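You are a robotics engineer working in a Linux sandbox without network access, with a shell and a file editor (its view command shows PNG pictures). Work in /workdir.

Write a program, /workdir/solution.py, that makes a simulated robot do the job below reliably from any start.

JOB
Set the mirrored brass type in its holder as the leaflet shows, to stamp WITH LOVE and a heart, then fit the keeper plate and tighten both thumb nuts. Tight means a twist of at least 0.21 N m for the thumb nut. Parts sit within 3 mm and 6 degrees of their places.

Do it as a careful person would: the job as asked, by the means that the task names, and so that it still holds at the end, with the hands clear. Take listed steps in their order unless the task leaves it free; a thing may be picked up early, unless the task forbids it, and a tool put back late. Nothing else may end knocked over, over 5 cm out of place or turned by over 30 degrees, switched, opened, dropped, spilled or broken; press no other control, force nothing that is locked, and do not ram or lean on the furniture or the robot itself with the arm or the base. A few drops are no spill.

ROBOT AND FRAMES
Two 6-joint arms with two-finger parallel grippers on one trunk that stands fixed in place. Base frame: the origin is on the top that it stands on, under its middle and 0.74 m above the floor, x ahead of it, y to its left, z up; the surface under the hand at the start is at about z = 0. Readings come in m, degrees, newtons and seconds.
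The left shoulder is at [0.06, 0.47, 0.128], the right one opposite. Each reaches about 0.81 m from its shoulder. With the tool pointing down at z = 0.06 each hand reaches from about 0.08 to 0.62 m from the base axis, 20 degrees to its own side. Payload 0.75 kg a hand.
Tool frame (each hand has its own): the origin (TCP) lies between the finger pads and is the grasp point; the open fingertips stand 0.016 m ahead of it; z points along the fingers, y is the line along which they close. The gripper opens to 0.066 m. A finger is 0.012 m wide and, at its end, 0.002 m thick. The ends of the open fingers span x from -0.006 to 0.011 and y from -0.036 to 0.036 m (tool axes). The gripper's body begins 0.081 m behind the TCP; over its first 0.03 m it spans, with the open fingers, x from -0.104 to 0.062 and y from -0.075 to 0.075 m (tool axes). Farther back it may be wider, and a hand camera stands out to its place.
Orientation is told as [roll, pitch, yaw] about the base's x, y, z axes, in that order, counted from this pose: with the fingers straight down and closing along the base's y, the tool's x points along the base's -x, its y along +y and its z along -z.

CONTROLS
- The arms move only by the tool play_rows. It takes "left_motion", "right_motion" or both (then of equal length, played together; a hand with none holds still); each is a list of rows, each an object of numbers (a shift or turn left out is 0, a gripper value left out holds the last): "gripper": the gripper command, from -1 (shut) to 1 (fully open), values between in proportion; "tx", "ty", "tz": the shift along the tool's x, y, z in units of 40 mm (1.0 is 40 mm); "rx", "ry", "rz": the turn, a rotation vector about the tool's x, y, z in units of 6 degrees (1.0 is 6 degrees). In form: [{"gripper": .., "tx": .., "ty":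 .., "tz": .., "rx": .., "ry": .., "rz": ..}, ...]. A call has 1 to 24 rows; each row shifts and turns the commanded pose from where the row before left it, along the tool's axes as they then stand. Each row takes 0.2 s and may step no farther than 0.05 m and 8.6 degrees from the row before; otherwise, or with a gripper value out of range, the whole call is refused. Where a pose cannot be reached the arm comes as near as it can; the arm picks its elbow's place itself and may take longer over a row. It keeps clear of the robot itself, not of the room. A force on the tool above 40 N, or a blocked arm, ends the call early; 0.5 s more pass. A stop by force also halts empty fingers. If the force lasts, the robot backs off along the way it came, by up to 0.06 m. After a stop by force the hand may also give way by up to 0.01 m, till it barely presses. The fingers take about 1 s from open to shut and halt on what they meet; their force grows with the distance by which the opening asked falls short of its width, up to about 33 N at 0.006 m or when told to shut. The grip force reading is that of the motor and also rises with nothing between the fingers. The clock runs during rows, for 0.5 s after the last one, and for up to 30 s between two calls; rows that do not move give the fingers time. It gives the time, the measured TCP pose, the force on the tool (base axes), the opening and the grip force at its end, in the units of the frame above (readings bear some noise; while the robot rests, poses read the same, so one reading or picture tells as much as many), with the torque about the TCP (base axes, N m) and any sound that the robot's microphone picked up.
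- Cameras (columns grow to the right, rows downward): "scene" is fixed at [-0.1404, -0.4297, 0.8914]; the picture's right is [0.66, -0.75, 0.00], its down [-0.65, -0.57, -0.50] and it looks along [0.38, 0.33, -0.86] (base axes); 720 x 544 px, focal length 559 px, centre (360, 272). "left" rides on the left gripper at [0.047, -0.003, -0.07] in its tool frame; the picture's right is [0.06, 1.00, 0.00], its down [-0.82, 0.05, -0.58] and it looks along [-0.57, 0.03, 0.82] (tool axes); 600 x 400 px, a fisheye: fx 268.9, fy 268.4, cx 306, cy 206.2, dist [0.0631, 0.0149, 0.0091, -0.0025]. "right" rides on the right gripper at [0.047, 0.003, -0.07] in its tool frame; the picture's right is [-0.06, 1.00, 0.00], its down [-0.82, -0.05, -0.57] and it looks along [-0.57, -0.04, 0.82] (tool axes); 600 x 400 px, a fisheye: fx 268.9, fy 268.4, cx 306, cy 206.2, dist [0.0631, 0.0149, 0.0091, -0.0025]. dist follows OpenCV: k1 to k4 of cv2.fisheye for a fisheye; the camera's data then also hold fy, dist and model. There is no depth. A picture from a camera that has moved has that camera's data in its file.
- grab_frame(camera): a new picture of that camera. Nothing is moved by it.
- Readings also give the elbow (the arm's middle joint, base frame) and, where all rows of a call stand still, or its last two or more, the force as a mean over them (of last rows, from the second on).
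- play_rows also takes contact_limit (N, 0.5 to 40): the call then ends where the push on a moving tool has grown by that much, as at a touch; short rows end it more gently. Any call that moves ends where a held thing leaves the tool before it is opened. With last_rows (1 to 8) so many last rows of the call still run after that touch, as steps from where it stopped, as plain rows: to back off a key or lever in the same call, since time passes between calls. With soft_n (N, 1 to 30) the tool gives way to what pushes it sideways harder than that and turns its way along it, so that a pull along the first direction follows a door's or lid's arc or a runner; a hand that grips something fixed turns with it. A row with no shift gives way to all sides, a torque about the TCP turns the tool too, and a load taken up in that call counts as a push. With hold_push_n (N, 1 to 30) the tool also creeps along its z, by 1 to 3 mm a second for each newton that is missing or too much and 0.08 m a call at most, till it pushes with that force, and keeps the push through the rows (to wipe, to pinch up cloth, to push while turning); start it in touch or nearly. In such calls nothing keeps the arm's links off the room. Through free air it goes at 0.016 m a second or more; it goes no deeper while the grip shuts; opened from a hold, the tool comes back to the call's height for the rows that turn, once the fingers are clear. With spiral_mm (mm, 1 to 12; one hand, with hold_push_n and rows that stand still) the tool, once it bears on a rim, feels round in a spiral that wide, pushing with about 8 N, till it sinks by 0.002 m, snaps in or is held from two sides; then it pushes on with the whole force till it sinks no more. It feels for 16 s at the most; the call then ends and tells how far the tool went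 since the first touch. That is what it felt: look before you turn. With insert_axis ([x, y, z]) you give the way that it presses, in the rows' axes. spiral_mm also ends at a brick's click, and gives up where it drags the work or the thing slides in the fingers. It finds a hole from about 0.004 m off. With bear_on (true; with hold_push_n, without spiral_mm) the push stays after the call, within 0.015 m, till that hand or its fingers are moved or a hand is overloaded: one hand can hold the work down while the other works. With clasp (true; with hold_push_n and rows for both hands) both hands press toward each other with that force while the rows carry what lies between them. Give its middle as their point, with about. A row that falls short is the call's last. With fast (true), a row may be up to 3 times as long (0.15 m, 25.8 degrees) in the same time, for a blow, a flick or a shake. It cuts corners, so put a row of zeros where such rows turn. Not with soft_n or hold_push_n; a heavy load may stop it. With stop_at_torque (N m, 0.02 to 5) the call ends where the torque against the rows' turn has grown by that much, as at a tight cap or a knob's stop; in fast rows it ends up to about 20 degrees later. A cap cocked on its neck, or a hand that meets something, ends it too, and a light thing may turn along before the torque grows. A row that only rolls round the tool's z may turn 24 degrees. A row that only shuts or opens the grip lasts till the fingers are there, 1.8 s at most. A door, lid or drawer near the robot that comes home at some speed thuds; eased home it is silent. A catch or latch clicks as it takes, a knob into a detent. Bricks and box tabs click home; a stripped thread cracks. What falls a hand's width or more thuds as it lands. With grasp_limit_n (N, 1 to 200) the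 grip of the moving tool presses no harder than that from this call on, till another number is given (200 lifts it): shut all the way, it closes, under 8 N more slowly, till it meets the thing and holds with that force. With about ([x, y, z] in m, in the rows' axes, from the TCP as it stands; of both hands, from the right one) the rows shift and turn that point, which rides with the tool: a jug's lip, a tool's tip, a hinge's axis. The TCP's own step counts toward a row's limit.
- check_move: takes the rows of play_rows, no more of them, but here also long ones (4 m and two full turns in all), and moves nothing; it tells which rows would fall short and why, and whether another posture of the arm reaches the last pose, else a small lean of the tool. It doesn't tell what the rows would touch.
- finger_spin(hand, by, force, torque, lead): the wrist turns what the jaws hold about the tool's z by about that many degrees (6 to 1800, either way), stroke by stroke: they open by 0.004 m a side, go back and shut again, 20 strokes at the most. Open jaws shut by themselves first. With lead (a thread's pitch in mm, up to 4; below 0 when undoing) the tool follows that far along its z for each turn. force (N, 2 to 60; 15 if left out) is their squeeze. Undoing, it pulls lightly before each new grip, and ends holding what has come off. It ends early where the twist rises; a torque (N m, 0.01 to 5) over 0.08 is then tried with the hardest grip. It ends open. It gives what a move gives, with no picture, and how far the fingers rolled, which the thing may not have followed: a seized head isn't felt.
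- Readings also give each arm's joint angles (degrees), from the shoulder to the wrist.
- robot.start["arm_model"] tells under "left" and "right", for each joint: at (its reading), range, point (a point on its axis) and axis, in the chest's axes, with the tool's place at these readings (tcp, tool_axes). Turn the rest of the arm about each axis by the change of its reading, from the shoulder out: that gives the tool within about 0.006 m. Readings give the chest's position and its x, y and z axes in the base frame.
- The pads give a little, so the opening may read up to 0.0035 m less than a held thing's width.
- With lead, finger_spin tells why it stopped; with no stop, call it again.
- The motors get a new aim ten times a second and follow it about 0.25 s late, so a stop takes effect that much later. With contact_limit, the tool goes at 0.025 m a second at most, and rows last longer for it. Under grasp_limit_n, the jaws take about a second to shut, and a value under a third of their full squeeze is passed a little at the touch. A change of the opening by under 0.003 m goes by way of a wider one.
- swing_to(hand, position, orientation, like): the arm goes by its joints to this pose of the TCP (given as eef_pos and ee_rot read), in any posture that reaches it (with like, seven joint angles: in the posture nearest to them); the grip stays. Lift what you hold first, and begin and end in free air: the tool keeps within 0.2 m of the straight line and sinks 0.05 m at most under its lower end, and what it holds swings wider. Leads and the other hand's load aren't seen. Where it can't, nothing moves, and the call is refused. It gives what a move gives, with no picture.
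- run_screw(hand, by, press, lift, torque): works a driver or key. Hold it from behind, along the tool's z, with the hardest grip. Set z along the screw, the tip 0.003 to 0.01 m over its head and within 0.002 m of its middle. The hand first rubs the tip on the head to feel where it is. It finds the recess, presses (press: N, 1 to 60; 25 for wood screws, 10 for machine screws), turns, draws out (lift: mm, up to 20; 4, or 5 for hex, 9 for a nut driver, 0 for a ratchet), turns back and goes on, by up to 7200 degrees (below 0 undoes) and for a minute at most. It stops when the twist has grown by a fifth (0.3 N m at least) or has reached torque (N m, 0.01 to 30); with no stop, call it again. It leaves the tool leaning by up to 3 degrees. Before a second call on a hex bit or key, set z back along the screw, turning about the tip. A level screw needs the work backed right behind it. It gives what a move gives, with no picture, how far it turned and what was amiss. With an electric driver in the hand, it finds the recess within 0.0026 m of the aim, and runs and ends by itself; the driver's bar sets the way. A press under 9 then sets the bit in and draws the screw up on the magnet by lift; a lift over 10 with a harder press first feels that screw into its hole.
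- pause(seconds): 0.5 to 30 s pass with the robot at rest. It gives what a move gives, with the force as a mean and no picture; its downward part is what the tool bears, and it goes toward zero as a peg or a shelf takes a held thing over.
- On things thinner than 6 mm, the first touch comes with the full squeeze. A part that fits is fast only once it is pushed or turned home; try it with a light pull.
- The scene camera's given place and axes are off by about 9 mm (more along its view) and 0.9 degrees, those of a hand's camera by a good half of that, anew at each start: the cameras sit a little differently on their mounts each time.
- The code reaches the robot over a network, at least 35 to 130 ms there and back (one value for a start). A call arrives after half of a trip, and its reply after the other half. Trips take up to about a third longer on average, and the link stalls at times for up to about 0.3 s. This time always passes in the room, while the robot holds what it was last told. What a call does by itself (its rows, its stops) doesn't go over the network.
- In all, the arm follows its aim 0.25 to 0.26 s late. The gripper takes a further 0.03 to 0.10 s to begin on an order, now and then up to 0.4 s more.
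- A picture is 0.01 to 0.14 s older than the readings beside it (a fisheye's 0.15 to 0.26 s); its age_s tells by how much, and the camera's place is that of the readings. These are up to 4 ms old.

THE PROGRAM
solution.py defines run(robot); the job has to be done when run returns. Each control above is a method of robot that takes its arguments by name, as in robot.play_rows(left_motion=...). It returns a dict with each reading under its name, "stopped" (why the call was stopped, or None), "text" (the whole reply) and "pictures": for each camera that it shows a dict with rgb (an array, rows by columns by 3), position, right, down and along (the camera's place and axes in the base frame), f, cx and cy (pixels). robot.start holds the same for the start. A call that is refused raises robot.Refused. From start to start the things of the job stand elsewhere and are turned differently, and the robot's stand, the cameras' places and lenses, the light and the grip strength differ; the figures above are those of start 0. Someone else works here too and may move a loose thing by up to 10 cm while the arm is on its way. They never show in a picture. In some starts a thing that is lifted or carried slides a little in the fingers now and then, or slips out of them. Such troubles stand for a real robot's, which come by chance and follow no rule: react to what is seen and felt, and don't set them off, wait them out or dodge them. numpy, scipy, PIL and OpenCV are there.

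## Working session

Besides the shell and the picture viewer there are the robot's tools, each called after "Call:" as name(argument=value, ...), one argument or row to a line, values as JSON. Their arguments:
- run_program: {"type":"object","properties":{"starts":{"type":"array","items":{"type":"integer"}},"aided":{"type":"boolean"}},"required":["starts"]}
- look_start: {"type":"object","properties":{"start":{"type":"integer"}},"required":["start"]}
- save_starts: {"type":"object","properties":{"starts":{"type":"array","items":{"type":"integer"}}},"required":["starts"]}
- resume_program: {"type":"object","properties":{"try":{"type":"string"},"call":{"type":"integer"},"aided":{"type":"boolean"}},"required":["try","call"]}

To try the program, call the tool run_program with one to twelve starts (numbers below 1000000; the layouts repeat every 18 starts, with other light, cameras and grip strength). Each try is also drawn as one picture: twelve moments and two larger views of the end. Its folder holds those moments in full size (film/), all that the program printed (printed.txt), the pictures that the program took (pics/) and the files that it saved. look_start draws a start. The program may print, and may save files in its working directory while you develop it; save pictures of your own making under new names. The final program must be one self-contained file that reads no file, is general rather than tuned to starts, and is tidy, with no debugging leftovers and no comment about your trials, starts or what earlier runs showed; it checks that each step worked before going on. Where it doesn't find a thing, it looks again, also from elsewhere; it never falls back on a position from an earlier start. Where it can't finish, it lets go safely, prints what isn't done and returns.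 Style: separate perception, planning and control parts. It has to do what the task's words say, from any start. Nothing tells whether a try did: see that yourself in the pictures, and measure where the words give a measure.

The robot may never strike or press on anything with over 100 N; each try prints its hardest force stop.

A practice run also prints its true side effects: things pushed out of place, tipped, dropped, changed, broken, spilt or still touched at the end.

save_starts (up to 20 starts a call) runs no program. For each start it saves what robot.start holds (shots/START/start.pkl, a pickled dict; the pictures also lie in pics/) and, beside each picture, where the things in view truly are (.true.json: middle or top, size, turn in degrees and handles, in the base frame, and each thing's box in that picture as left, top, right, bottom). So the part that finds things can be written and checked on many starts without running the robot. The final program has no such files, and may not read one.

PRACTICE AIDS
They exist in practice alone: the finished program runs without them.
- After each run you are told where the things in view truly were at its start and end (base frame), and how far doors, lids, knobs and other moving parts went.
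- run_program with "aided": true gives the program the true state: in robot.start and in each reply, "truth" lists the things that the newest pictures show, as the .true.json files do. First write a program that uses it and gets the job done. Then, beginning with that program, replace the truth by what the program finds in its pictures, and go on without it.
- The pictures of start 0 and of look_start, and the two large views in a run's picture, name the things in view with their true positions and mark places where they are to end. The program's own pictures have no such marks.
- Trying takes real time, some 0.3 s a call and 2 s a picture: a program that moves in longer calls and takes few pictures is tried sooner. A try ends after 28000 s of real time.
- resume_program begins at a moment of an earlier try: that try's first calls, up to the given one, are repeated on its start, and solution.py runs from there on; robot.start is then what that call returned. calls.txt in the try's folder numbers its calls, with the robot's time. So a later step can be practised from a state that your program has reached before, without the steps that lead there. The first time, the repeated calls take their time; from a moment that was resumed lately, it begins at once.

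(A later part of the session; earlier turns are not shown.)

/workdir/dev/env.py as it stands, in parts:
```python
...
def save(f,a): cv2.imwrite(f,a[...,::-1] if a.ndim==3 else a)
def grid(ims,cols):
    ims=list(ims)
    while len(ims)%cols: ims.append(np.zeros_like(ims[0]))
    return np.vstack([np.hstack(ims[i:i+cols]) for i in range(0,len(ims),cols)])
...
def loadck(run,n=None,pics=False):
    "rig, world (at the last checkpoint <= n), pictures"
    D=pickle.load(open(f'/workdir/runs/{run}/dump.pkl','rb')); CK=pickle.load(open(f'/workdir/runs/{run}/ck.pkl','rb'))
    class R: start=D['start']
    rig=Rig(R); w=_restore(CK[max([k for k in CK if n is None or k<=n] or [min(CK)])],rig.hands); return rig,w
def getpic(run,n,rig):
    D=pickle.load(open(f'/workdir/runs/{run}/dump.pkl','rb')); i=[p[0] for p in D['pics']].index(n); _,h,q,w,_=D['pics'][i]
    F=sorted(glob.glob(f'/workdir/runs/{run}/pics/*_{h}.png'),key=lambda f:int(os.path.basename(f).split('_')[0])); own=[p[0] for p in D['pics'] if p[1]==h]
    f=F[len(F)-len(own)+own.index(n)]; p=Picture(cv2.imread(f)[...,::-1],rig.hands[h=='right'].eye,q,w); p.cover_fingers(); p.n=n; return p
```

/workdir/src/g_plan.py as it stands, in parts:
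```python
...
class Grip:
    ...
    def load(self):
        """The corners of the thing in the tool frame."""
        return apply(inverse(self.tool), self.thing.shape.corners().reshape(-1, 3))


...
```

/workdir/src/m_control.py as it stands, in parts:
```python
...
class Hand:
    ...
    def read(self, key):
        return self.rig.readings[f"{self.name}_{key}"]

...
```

```bash
cd /workdir; ls runs/014_start8 runs/014_start8/film; tail -70 runs/014_start8/log.txt | cut -c1-400
```

```text
runs/014_start8:
calls.txt
ck.pkl
dump.pkl
film
film.png
log.txt
pics
printed.txt
solution.py

runs/014_start8/film:
00_0s.png
01_23s.png
02_47s.png
03_90s.png
04_112s.png
05_144s.png
06_183s.png
07_227s.png
08_286s.png
09_376s.png
10_490s.png
11_578s.png
[211 t=320 cpu=25]    steer (0, 2.5, 12) [ 0.36  2.41 13.48] [0.14 0.14 0.08] 0.4
[212 t=322 cpu=25]    steer (0, 2.5, 2.5) [0.05 2.81 3.99] [-0.15 -0.26  0.06] 0.5
[213 t=323 cpu=25]    steer (2, 0.2, 1.5) [0.69 2.51 1.53] [ 0.15  0.04 -0.03] -0.3
[214 t=324 cpu=25]    steer (2, 0.2, 1.5) [0.6  1.84 1.14] [ 0.05  0.04 -0.03] -0.2
[215 t=325 cpu=25]    steer (2, 0.2, 1.5) [0.7  1.64 1.14] [ 0.05  0.04 -0.03] -1.7
[216 t=327 cpu=25]    steer (2, 0.2, -1) [0.86 0.87 0.35] [-0.06  0.14  0.07] 1.9
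[219 t=330 cpu=25]   holder [-0.2  -0.27 -0.18 -0.02 -0.01 -0.31] 0.86
[219 t=330 cpu=25]   row ['W', 'I', 'T', 'H', 'L'] W:[-0.13 -0.33]-2 I:[ 0.26 -0.69]-1 T:[ 0.05 -1.  ]-1 H:[ 0.09 -0.89]-1 blank:[ 0.91 -0.27]-0 L:[ 0.2  -0.67]0 O:[ 0.16 -1.52]-2 V:[ 0.07 -0.13]0 E:[-0.1  0.4]1
[221 t=334 cpu=25] approach heart heart True True [ 0.5  -0.11  0.01  0.    0.02 -1.4 ]
[223 t=337 cpu=25] pick heart left ease 1.00 open 32 lean 0 err [-0.33  0.71 -1.9  -0.06 -0.09 -0.17]
[224 t=338 cpu=25]   width -0.9 32.6
[227 t=343 cpu=25]   held True [ 0.68  0.35  0.49  0.54 -1.03 -0.44]
[227 t=343 cpu=25]   holder [ 0.5  -0.5  -0.08 -0.04  0.03 -0.01] 0.8
[228 t=344 cpu=25]    steer (0, 3.5, 40) [ 0.18  2.97 40.15] [-0.17 -0.22 -0.05] 0.9
[229 t=346 cpu=25]    steer (0, np.float64(0.5499999980843097), 12) [ 0.48 -0.61 13.23] [-0.08 -0.11  0.04] 0.9
[230 t=348 cpu=25]    steer (0, np.float64(0.5499999980843097), 2.5) [0.34 0.   3.58] [-0.08 -0.11  0.04] 1.4
[231 t=349 cpu=25]    steer (2, 0.2, 1.5) [ 0.35 -0.4   1.46] [-0.08  0.09 -0.06] 0.4
[232 t=350 cpu=25]    steer (2, 0.2, -1) [ 0.67 -0.67  0.76] [-0.18  0.09 -0.07] 8.5
[235 t=354 cpu=25]   holder [ 0.35  0.01 -0.29 -0.03  0.01  0.04] 0.74
[235 t=354 cpu=26]   row [] W:[-0.09 -0.76]-3 I:[ 0.18 -1.06]-1 T:[-0.01 -1.23]-1 H:[ 0.02 -1.5 ]-2 blank:[ 0.91 -0.27]-0 L:[ 0.24 -1.38]-0 O:[ 0.16 -1.85]-3 V:[ 0.08 -0.57]-0 E:[ 0.02 -0.74]0 heart:[ 0.2  -1.03]-1
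[237 t=356 cpu=26] approach keeper keeper False True [ 0.2   0.02  0.16 -0.01  0.   -0.03]
[239 t=359 cpu=26] pick keeper left ease 1.00 open 58 lean 0 err [-0.67  0.84 -0.82  0.01 -0.12  0.01]
[240 t=360 cpu=26]   width -0.7 33.0
[243 t=364 cpu=26]   held True [-0.02 -0.52  1.93 -1.61  0.36  0.24]
[243 t=364 cpu=26]   holder [ 0.68 -0.49  0.21 -0.06 -0.    0.25] 0.55
[245 t=366 cpu=26]   held True [ 2.63  0.25  0.17  0.88  0.3  -0.06]
[246 t=368 cpu=26]    steer (1.1, 0, 31) [ 1.12 -0.59 33.04] [-0.51 -0.29 -0.08] 1.2
[247 t=368 cpu=26]    steer (1.1, 0, 31) [ 0.08  1.77 30.96] [ 0.19  0.11 -0.16] -0.8
[248 t=369 cpu=26]    steer (1.1, 0, 31) [ 0.34 -0.13 30.46] [ 0.19  0.21 -0.06] -2.1
[250 t=371 cpu=26]    steer (1.1, 0, 18) [ 2.32 -2.19 23.2 ] [-0.21 -0.19 -0.08] 10.3
[251 t=372 cpu=26]    steer (1.1, 0, 18) [ 2.44 -2.32 23.22] [-0.3  -0.29 -0.18] 7.9
[252 t=373 cpu=26]    steer (2, 0, 18) [ 2.45 -2.44 23.22] [-0.4  -0.29 -0.19] 9.4
[253 t=374 cpu=26]    steer (0.2, 0, 18) [ 2.45 -2.47 23.23] [-0.51 -0.29 -0.09] 8.1
[254 t=376 cpu=26]    steer (3, 0, 18) [ 2.46 -2.57 23.23] [-0.51 -0.39 -0.09] 9.5
[255 t=377 cpu=26]    steer (-0.8, 0, 18) [ 2.49 -2.55 23.26] [-0.81 -0.49 -0.1 ] 7.5
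[257 t=379 cpu=26]    steer (0.5, 0, 10) [ 2.51 -2.68 22.77] [-0.91 -0.59  0.1 ] 14.7
[258 t=381 cpu=26]    steer (0.5, 0, 10) [ 2.51 -2.68 22.87] [-0.91 -0.59  0.1 ] 14.7
[259 t=382 cpu=26]    steer (-0.5, 0, 10) [ 2.53 -2.81 22.38] [-1.01 -0.69  0.2 ] 15.1
[260 t=384 cpu=26]    steer (1.5, 0, 10) [ 2.29 -2.34 21.96] [-1.21 -0.3   0.1 ] 14.9
[261 t=386 cpu=26]    steer (-1.5, 0, 10) [ 2.33 -2.31 21.97] [-1.01 -0.59  0.2 ] 14.5
[262 t=388 cpu=26]    steer (0.5, 0, 1.5) [ 1.08 -2.3   5.14] [-0.41 -0.28  0.01] 1.2
[267 t=400 cpu=32] approach nut nut True True [ 0.69 -0.36  0.04 -0.01  0.02  5.69]
[269 t=403 cpu=32] pick nut left ease 1.00 open 43 lean 20 err [-1.06 -0.62 -2.51  0.16 -0.65 -0.38]
[271 t=405 cpu=32]   width -0.7 32.6
[274 t=410 cpu=32]   held True [-0.2   0.27 -1.15  1.25 -0.22 -0.2 ]
[276 t=413 cpu=32] put nut [ 255. -135.    8.] [ 2.01 -2.63  2.84 -0.42 -0.53  0.06]
[281 t=425 cpu=33] approach nut nut True True [-6.1   1.77  7.   -1.68 36.84  7.07]
[283 t=429 cpu=33] pick nut right ease 1.00 open 43 lean 3 err [-0.15  0.49 -2.04  0.03  0.03 -0.05]
[285 t=431 cpu=33]   width -2.4 32.6
[288 t=436 cpu=33]   held True [-2.62 -0.11 -0.38  0.48  2.98  0.11]
[290 t=440 cpu=33] put nut [330. -90.   8.] [-0.04 -0.08 -0.15  0.08  0.01 -0.05]
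[294 t=446 cpu=34] approach nut nut True True [ 1.29 -2.41  0.02  0.01 -0.   23.06]
[296 t=449 cpu=34] pick nut right ease 1.00 open 43 lean 0 err [-0.45  0.85 -0.56 -0.22  0.    0.08]
[297 t=450 cpu=34]   width -0.7 33.6
[300 t=454 cpu=34]   held True [0.4  0.5  0.63 2.52 1.8  0.03]
[300 t=454 cpu=34]   holder [ 0.5   0.76 -0.06  0.01  0.01 -0.02] 0.79
[301 t=456 cpu=34]    steer (0, 0, 5) [2.26 0.36 5.37] [0.3  0.01 0.14] 1.7
[302 t=457 cpu=34]    steer (0, 0, 5) [1.39 0.96 5.  ] [ 0.19 -0.28  0.15] -0.4
[303 t=458 cpu=34]    steer (0, 0, 5) [ 0.37 -0.9   5.04] [-0.27 -0.08  0.12] -1.2
[304 t=458 cpu=34]    steer (0, 0, 5) [ 0.14 -0.8   5.11] [-0.23  0.01  0.11] -0.2
[306 t=460 cpu=34]    steer (0, 0, -1) [0.85 0.72 0.16] [ 0.19 -0.05 -0.02] 0.4
[307 t=461 cpu=34]    steer (0, 0, -4) [ 0.19 -0.42 -5.54] [ 0.11  0.01 -0.08] 0.1
[309 t=490 cpu=34] finger_spin {'hand': 'right', 'by': 360, 'force': 15, 'torque': 0.25, 'lead': 1.0}  None | fingers rolled: 360.0 / strokes: 4
[309 t=490 cpu=34] spin [ 0.42 -0.4   0.22] -0.7882569423602654 0.0405
[311 t=519 cpu=34] finger_spin {'hand': 'right', 'by': 360, 'force': 15, 'torque': 0.25, 'lead': 1.0}  None | fingers rolled: 360.0 / strokes: 4
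[311 t=519 cpu=34] spin [-0.02 -0.09 -3.19] -1.7126410290171312 0.0393
[313 t=549 cpu=34] finger_spin {'hand': 'right', 'by': 360, 'force': 15, 'torque': 0.25, 'lead': 1.0}  None | fingers rolled: 360.0 / strokes: 4
[313 t=549 cpu=34] spin [-0.63 -1.4  -0.62] -3.2012235986068514 0.0404
[315 t=578 cpu=34] finger_spin {'hand': 'right', 'by': 360, 'force': 15, 'torque': 0.25, 'lead': 1.0}  None | fingers rolled: 360.0 / strokes: 4
[315 t=578 cpu=34] spin [ 1.98 -1.18 -1.79] 104.84227131959541 0.0401
```

View /workdir/start0/pics/000_scene.png

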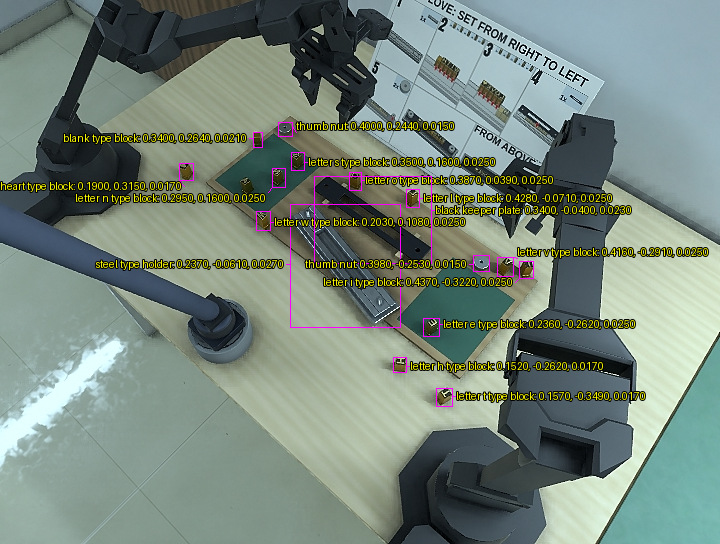

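View /workdir/runs/014_start8/film.png

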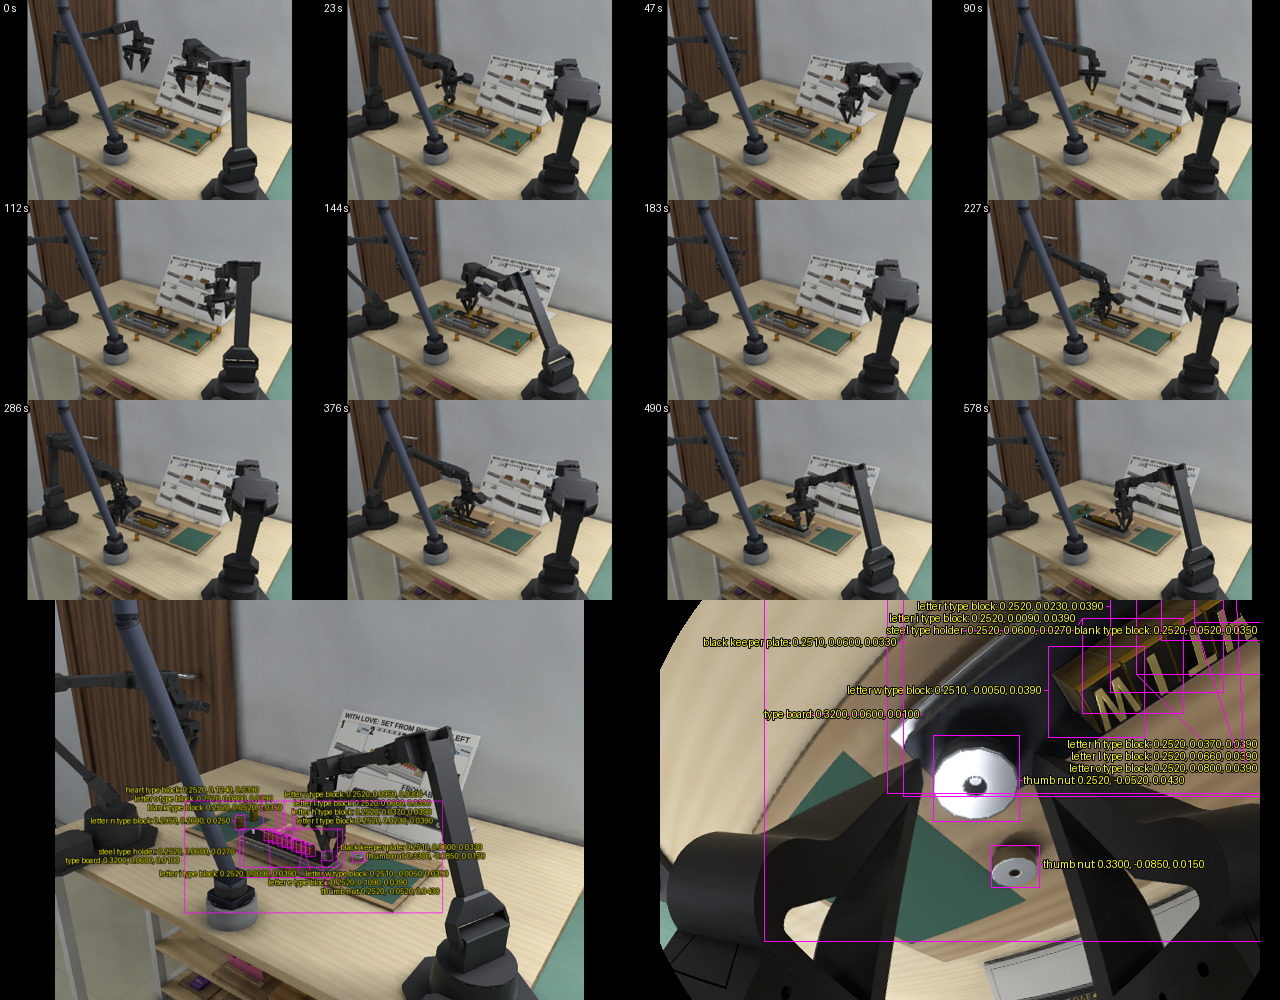

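```bash
cd /workdir; ls runs/014_start8/pics | tail -30; tail -12 runs/014_start8/calls.txt; cat runs/014_start8/printed.txt | head; cat dev/lay.py; cat dev/mont.py dev/mv.py
```

```text
286_left.json
286_left.png
294_left.json
294_left.png
303_left.json
303_left.png
306_left.json
306_left.png
313_left.json
313_left.png
321_right.json
321_right.png
328_right.json
328_right.png
335_right.json
335_right.png
341_right.json
341_right.png
346_right.json
346_right.png
349_right.json
349_right.png
352_right.json
352_right.png
355_right.json
355_right.png
358_right.json
358_right.png
361_right.json
361_right.png
305 458.3 s grab_frame
306 459.9 s play_rows
307 461.2 s play_rows
308 461.3 s grab_frame
309 489.7 s finger_spin
310 489.7 s grab_frame
311 519.0 s finger_spin
312 519.0 s grab_frame
313 548.9 s finger_spin
314 549.0 s grab_frame
315 578.0 s finger_spin
316 578.1 s grab_frame
exec(open('/workdir/dev/env.py').read())
print(json.dumps(truth(2)['w']), json.dumps(truth(0)['holder']))
for s in range(18):
    T=truth(s); 
    print(s,' '.join(f"{k[:5] if k[:3]!='nut' else 'nut'}({t['centre'][0]*1e3:.0f},{t['centre'][1]*1e3:.0f},{t['yaw']:.0f}{',T%d'%t['tilt'] if t['tilt'] else ''})" for k,t in sorted(T.items()) if k not in 'sna'))
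import sys,cv2,numpy as np,glob,os
# usage: mont.py out cols scale files...   (hand pictures are turned upright)
out,cols,sc=sys.argv[1],int(sys.argv[2]),float(sys.argv[3]); fs=sys.argv[4:]
ims=[]
for f in fs:
    a=cv2.imread(f)
    if a.shape[:2]==(400,600): a=a[::-1,::-1]
    a=cv2.resize(a,(int(600*sc),int(400*sc)),interpolation=cv2.INTER_CUBIC if sc>1 else cv2.INTER_AREA)
    cv2.putText(a,os.path.basename(f),(5,18),0,0.6,(0,255,255),2); ims.append(a)
while len(ims)%cols: ims.append(np.zeros_like(ims[0]))
cv2.imwrite(out,np.vstack([np.hstack(ims[i:i+cols]) for i in range(0,len(ims),cols)]))
import pickle,sys,numpy as np
np.set_printoptions(linewidth=220,precision=2,suppress=True,sign=' ',floatmode='fixed'); DEG=np.pi/180
D=pickle.load(open(f'/workdir/runs/{sys.argv[1]}/dump.pkl','rb'))
for m in D['mov']:
    if m['n']<int(sys.argv[2]) or m['n']>int(sys.argv[3]): continue
    print(m['n'],m['hand'][0],len(m['cs'])-1,'F' if m['fast'] else ' ','T' if m.get('touch') else ' ',m.get('rest','g'),'dq',(m['q1']-m['q0'])[:3]/DEG,'lead',(m['cs'][-1]-m['q1'])/DEG,'err',(m['q1']-m['goal'])/DEG if 'goal' in m else '')
```

```bash
cd /workdir; cat > solution.py <<'E'
def run(robot):
    f=open('log.txt','w')
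    def show(tag,r):
        print(tag,r.get('t'),r.get('stopped'),'|',' / '.join(l for l in r['text'].split('\n') if not l.startswith(('left','chest','right_elbow'))),file=f,flush=True)
    show('start',robot.start); print([k for k in robot.start],file=f)
    for k in range(3):
        r=robot.finger_spin(hand='right',by=1080,force=15,torque=.3,lead=1.0); show('spin',r); print({k:v for k,v in r.items() if k[:4] not in('left','righ','ches','text','pict')},file=f)
        robot.grab_frame(camera='right')
        if r['stopped'] and k: break
    r=robot.check_move(right_motion=[dict(tz=-3),dict(tx=6),dict(ty=9)]); print(r['text'],{k:v for k,v in r.items() if k[:4] not in('text','pict')},file=f)
E
```

```text
(no output)
```

Call:
resume_program(
  try="014_start8",
  call=315,
)

```text
start 8: the program ran to its end; ended at 723 s after 5 calls; force stops 0; side effects: type nut is still touched; picture: runs/015_start8/film.png
truly, at the start (base frame, m): steel type holder middle [0.252, 0.06, 0.027], turned -90.0 degrees; letter w type block middle [0.419, 0.278, 0.025], turned 28.0 degrees; letter i type block middle [0.419, -0.246, 0.025], turned 57.0 degrees; letter t type block middle [0.284, -0.134, 0.025], turned -26.0 degrees; letter h type block middle [0.25, -0.228, 0.025], turned 98.0 degrees; blank type block middle [0.144, 0.14, 0.013], turned 158.0 degrees; letter l type block middle [0.396, 0.081, 0.025], turned -132.0 degrees; letter o type block middle [0.432, 0.093, 0.025], turned -162.0 degrees; letter v type block middle [0.345, -0.248, 0.025], turned 144.0 degrees; letter e type block middle [0.151, 0.023, 0.017], turned 32.0 degrees; heart type block middle [0.377, 0.288, 0.025], turned -98.0 degrees; black keeper plate middle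 [0.34, 0.06, 0.023], turned -90.0 degrees; thumb nut middle [0.431, 0.03, 0.015], turned -44.0 degrees; thumb nut middle [0.445, -0.116, 0.012], turned -63.0 degrees; letter n type block middle [0.295, 0.26, 0.025], turned -90.0 degrees; letter s type block middle [0.35, 0.26, 0.025], turned -90.0 degrees
truly, at the end (base frame, m): steel type holder middle [0.252, 0.06, 0.027], turned -90.0 degrees; letter w type block middle [0.253, -0.003, 0.039], turned -90.0 degrees; letter i type block middle [0.252, 0.011, 0.039], turned 90.0 degrees; letter t type block middle [0.252, 0.025, 0.039], turned -90.0 degrees; letter h type block middle [0.252, 0.039, 0.039], turned 90.0 degrees; blank type block middle [0.252, 0.053, 0.035], turned 90.0 degrees; letter l type block middle [0.252, 0.067, 0.039], turned -90.0 degrees; letter o type block middle [0.252, 0.081, 0.039], turned 90.0 degrees; letter v type block middle [0.252, 0.095, 0.039], turned -90.0 degrees; letter e type block middle [0.252, 0.11, 0.039], turned -90.0 degrees; heart type block middle [0.252, 0.124, 0.039], turned -90.0 degrees; black keeper plate middle [0.252, 0.06, 0.032], turned -90.0 degrees; thumb nut middle [0.252, -0.052, 0.043], turned -21.0 degrees; thumb nut middle [0.327, -0.085, 0.015], turned -56.0 degrees; type board middle [0.32, 0.06, 0.01], turned -90.0 degrees; letter a type block middle [0.24, 0.29, 0.025], turned -90.0 degrees
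```

```bash
cd /workdir; cat runs/015_start8/log.txt; cat runs/015_start8/calls.txt | tail -8; ls runs/015_start8/pics
```

```text
start 685.0 None | t: 685.0 / right_eef_pos: [0.2482, -0.0481, 0.0655] / right_ee_rot: [1.1, -0.1, 108.7] / right_contact_force: [0.1, -0.8, -0.1] / right_mean force: [-0.13, -0.49, 0.15] / right_ft_torque: [-0.01, -0.03, 0.05] / right_gripper_width: 0.0661 / right_gripper_force: 0.0 / right_joint angles: [65.6, 25.8, 0.0, 85.1, 0.9, 69.8, -43.5] / fingers rolled: 275.0 / strokes: 4
['stopped', 'text', 't', 'left_eef_pos', 'left_ee_rot', 'left_contact_force', 'left_mean force', 'left_ft_torque', 'left_gripper_width', 'left_gripper_force', 'left_joint angles', 'left_elbow', 'right_eef_pos', 'right_ee_rot', 'right_contact_force', 'right_mean force', 'right_ft_torque', 'right_gripper_width', 'right_gripper_force', 'right_joint angles', 'right_elbow', 'chest position', 'chest axes', 'fingers rolled', 'strokes', 'pictures', 'arm_model']
spin 721.2 the grip shut on nothing | t: 721.2 / right_eef_pos: [0.2447, -0.0454, 0.0663] / right_ee_rot: [0.9, -0.2, 99.9] / right_contact_force: [-0.8, 3.0, 2.6] / right_mean force: [0.12, 1.8, 1.77] / right_ft_torque: [-0.03, -0.02, -0.03] / right_gripper_width: 0.0 / right_gripper_force: 25.9 / right_joint angles: [66.1, 25.7, 0.0, 85.1, 0.9, 69.6, -34.2] / fingers rolled: 370.0 / strokes: 3 / stopped: the grip shut on nothing
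{'stopped': 'the grip shut on nothing', 't': 721.2, 'fingers rolled': 370.0, 'strokes': 3}
spin 723.3 the jaws are shut, and hold nothing | t: 723.3 / right_eef_pos: [0.2447, -0.0455, 0.0663] / right_ee_rot: [0.9, -0.2, 99.9] / right_contact_force: [0.4, 2.5, 1.9] / right_mean force: [0.14, 1.91, 2.16] / right_ft_torque: [-0.05, -0.01, 0.01] / right_gripper_width: 0.0 / right_gripper_force: 26.0 / right_joint angles: [66.1, 25.7, 0.0, 85.1, 0.9, 69.6, -34.2] / fingers rolled: 0.0 / strokes: 0 / stopped: the jaws are shut, and hold nothing
{'stopped': 'the jaws are shut, and hold nothing', 't': 723.3, 'fingers rolled': 0.0, 'strokes': 0}
every row is in reach {'stopped': None, 'every row is in reach': ''}
313 583.0 s finger_spin
314 583.0 s grab_frame
315 685.0 s finger_spin
316 721.2 s finger_spin
317 721.2 s grab_frame
318 723.3 s finger_spin
319 723.4 s grab_frame
320 723.5 s check_move
364_right.json
364_right.png
366_right.json
366_right.png
```

View /workdir/runs/015_start8/film.png

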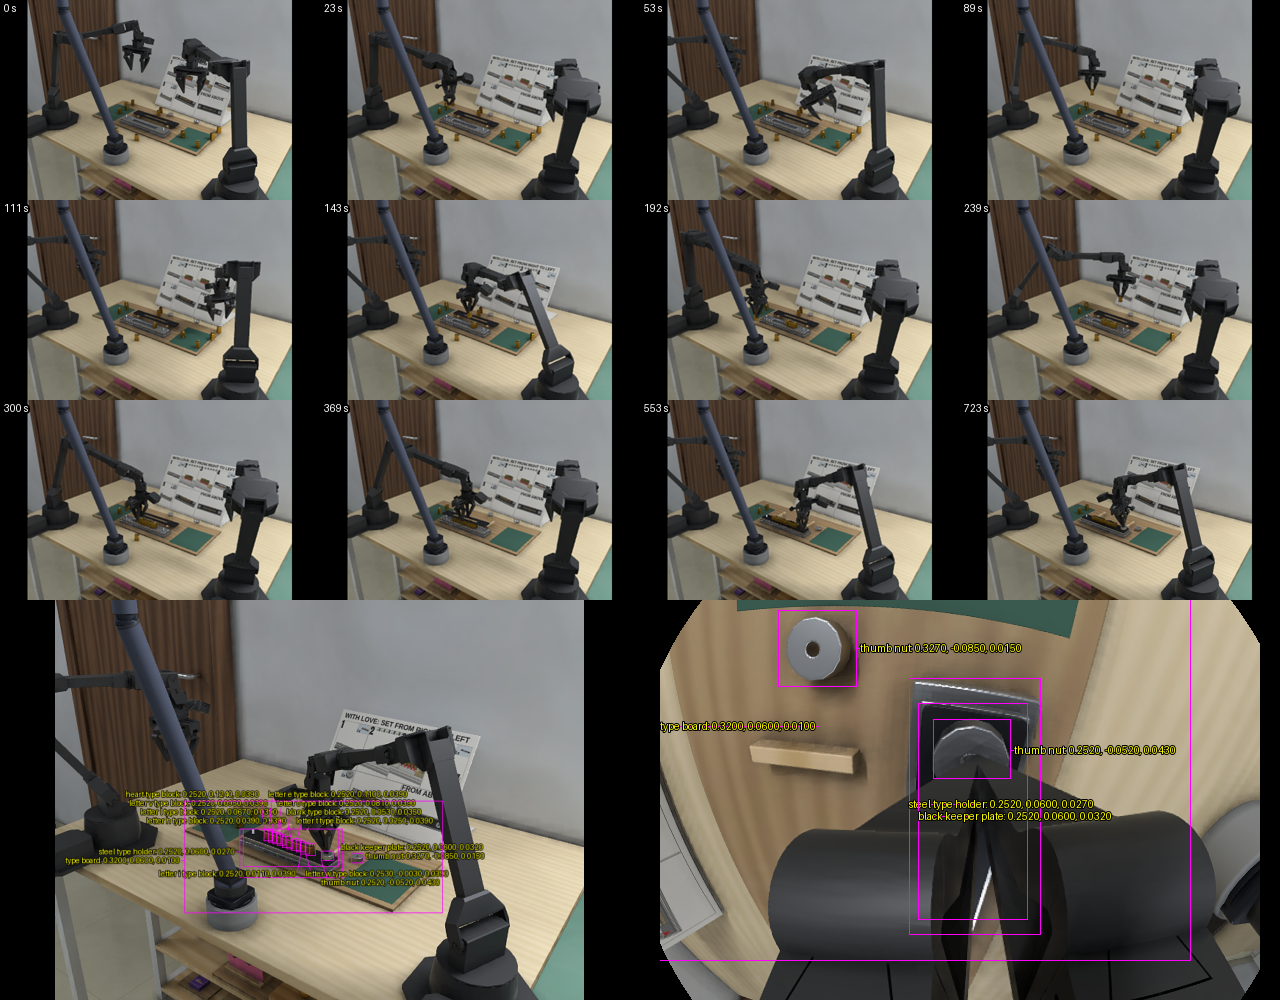

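```bash
cd /workdir
cat > /tmp/k1.py <<'E'
exec(open('/workdir/dev/env.py').read())
run='014_start8'; rig,w=loadck(run,236)
print(sorted(pickle.load(open(f'/workdir/runs/{run}/ck.pkl','rb'))))
D=pickle.load(open(f'/workdir/runs/{run}/dump.pkl','rb')); print([p[0] for p in D['pics']][-22:])
ims=[getpic(run,n,rig).rgb[::-1,::-1] for n in (237,243,245,249,300,305)]
save('/tmp/a.png',grid(ims,2))
E
python3 /tmp/k1.py
```

```text
[47, 66, 83, 99, 117, 135, 153, 170, 183, 200, 219, 235, 265, 278, 292, 308]
[219, 221, 227, 235, 237, 243, 245, 249, 256, 265, 267, 274, 281, 288, 294, 300, 305, 308, 310, 312, 314, 316]
```

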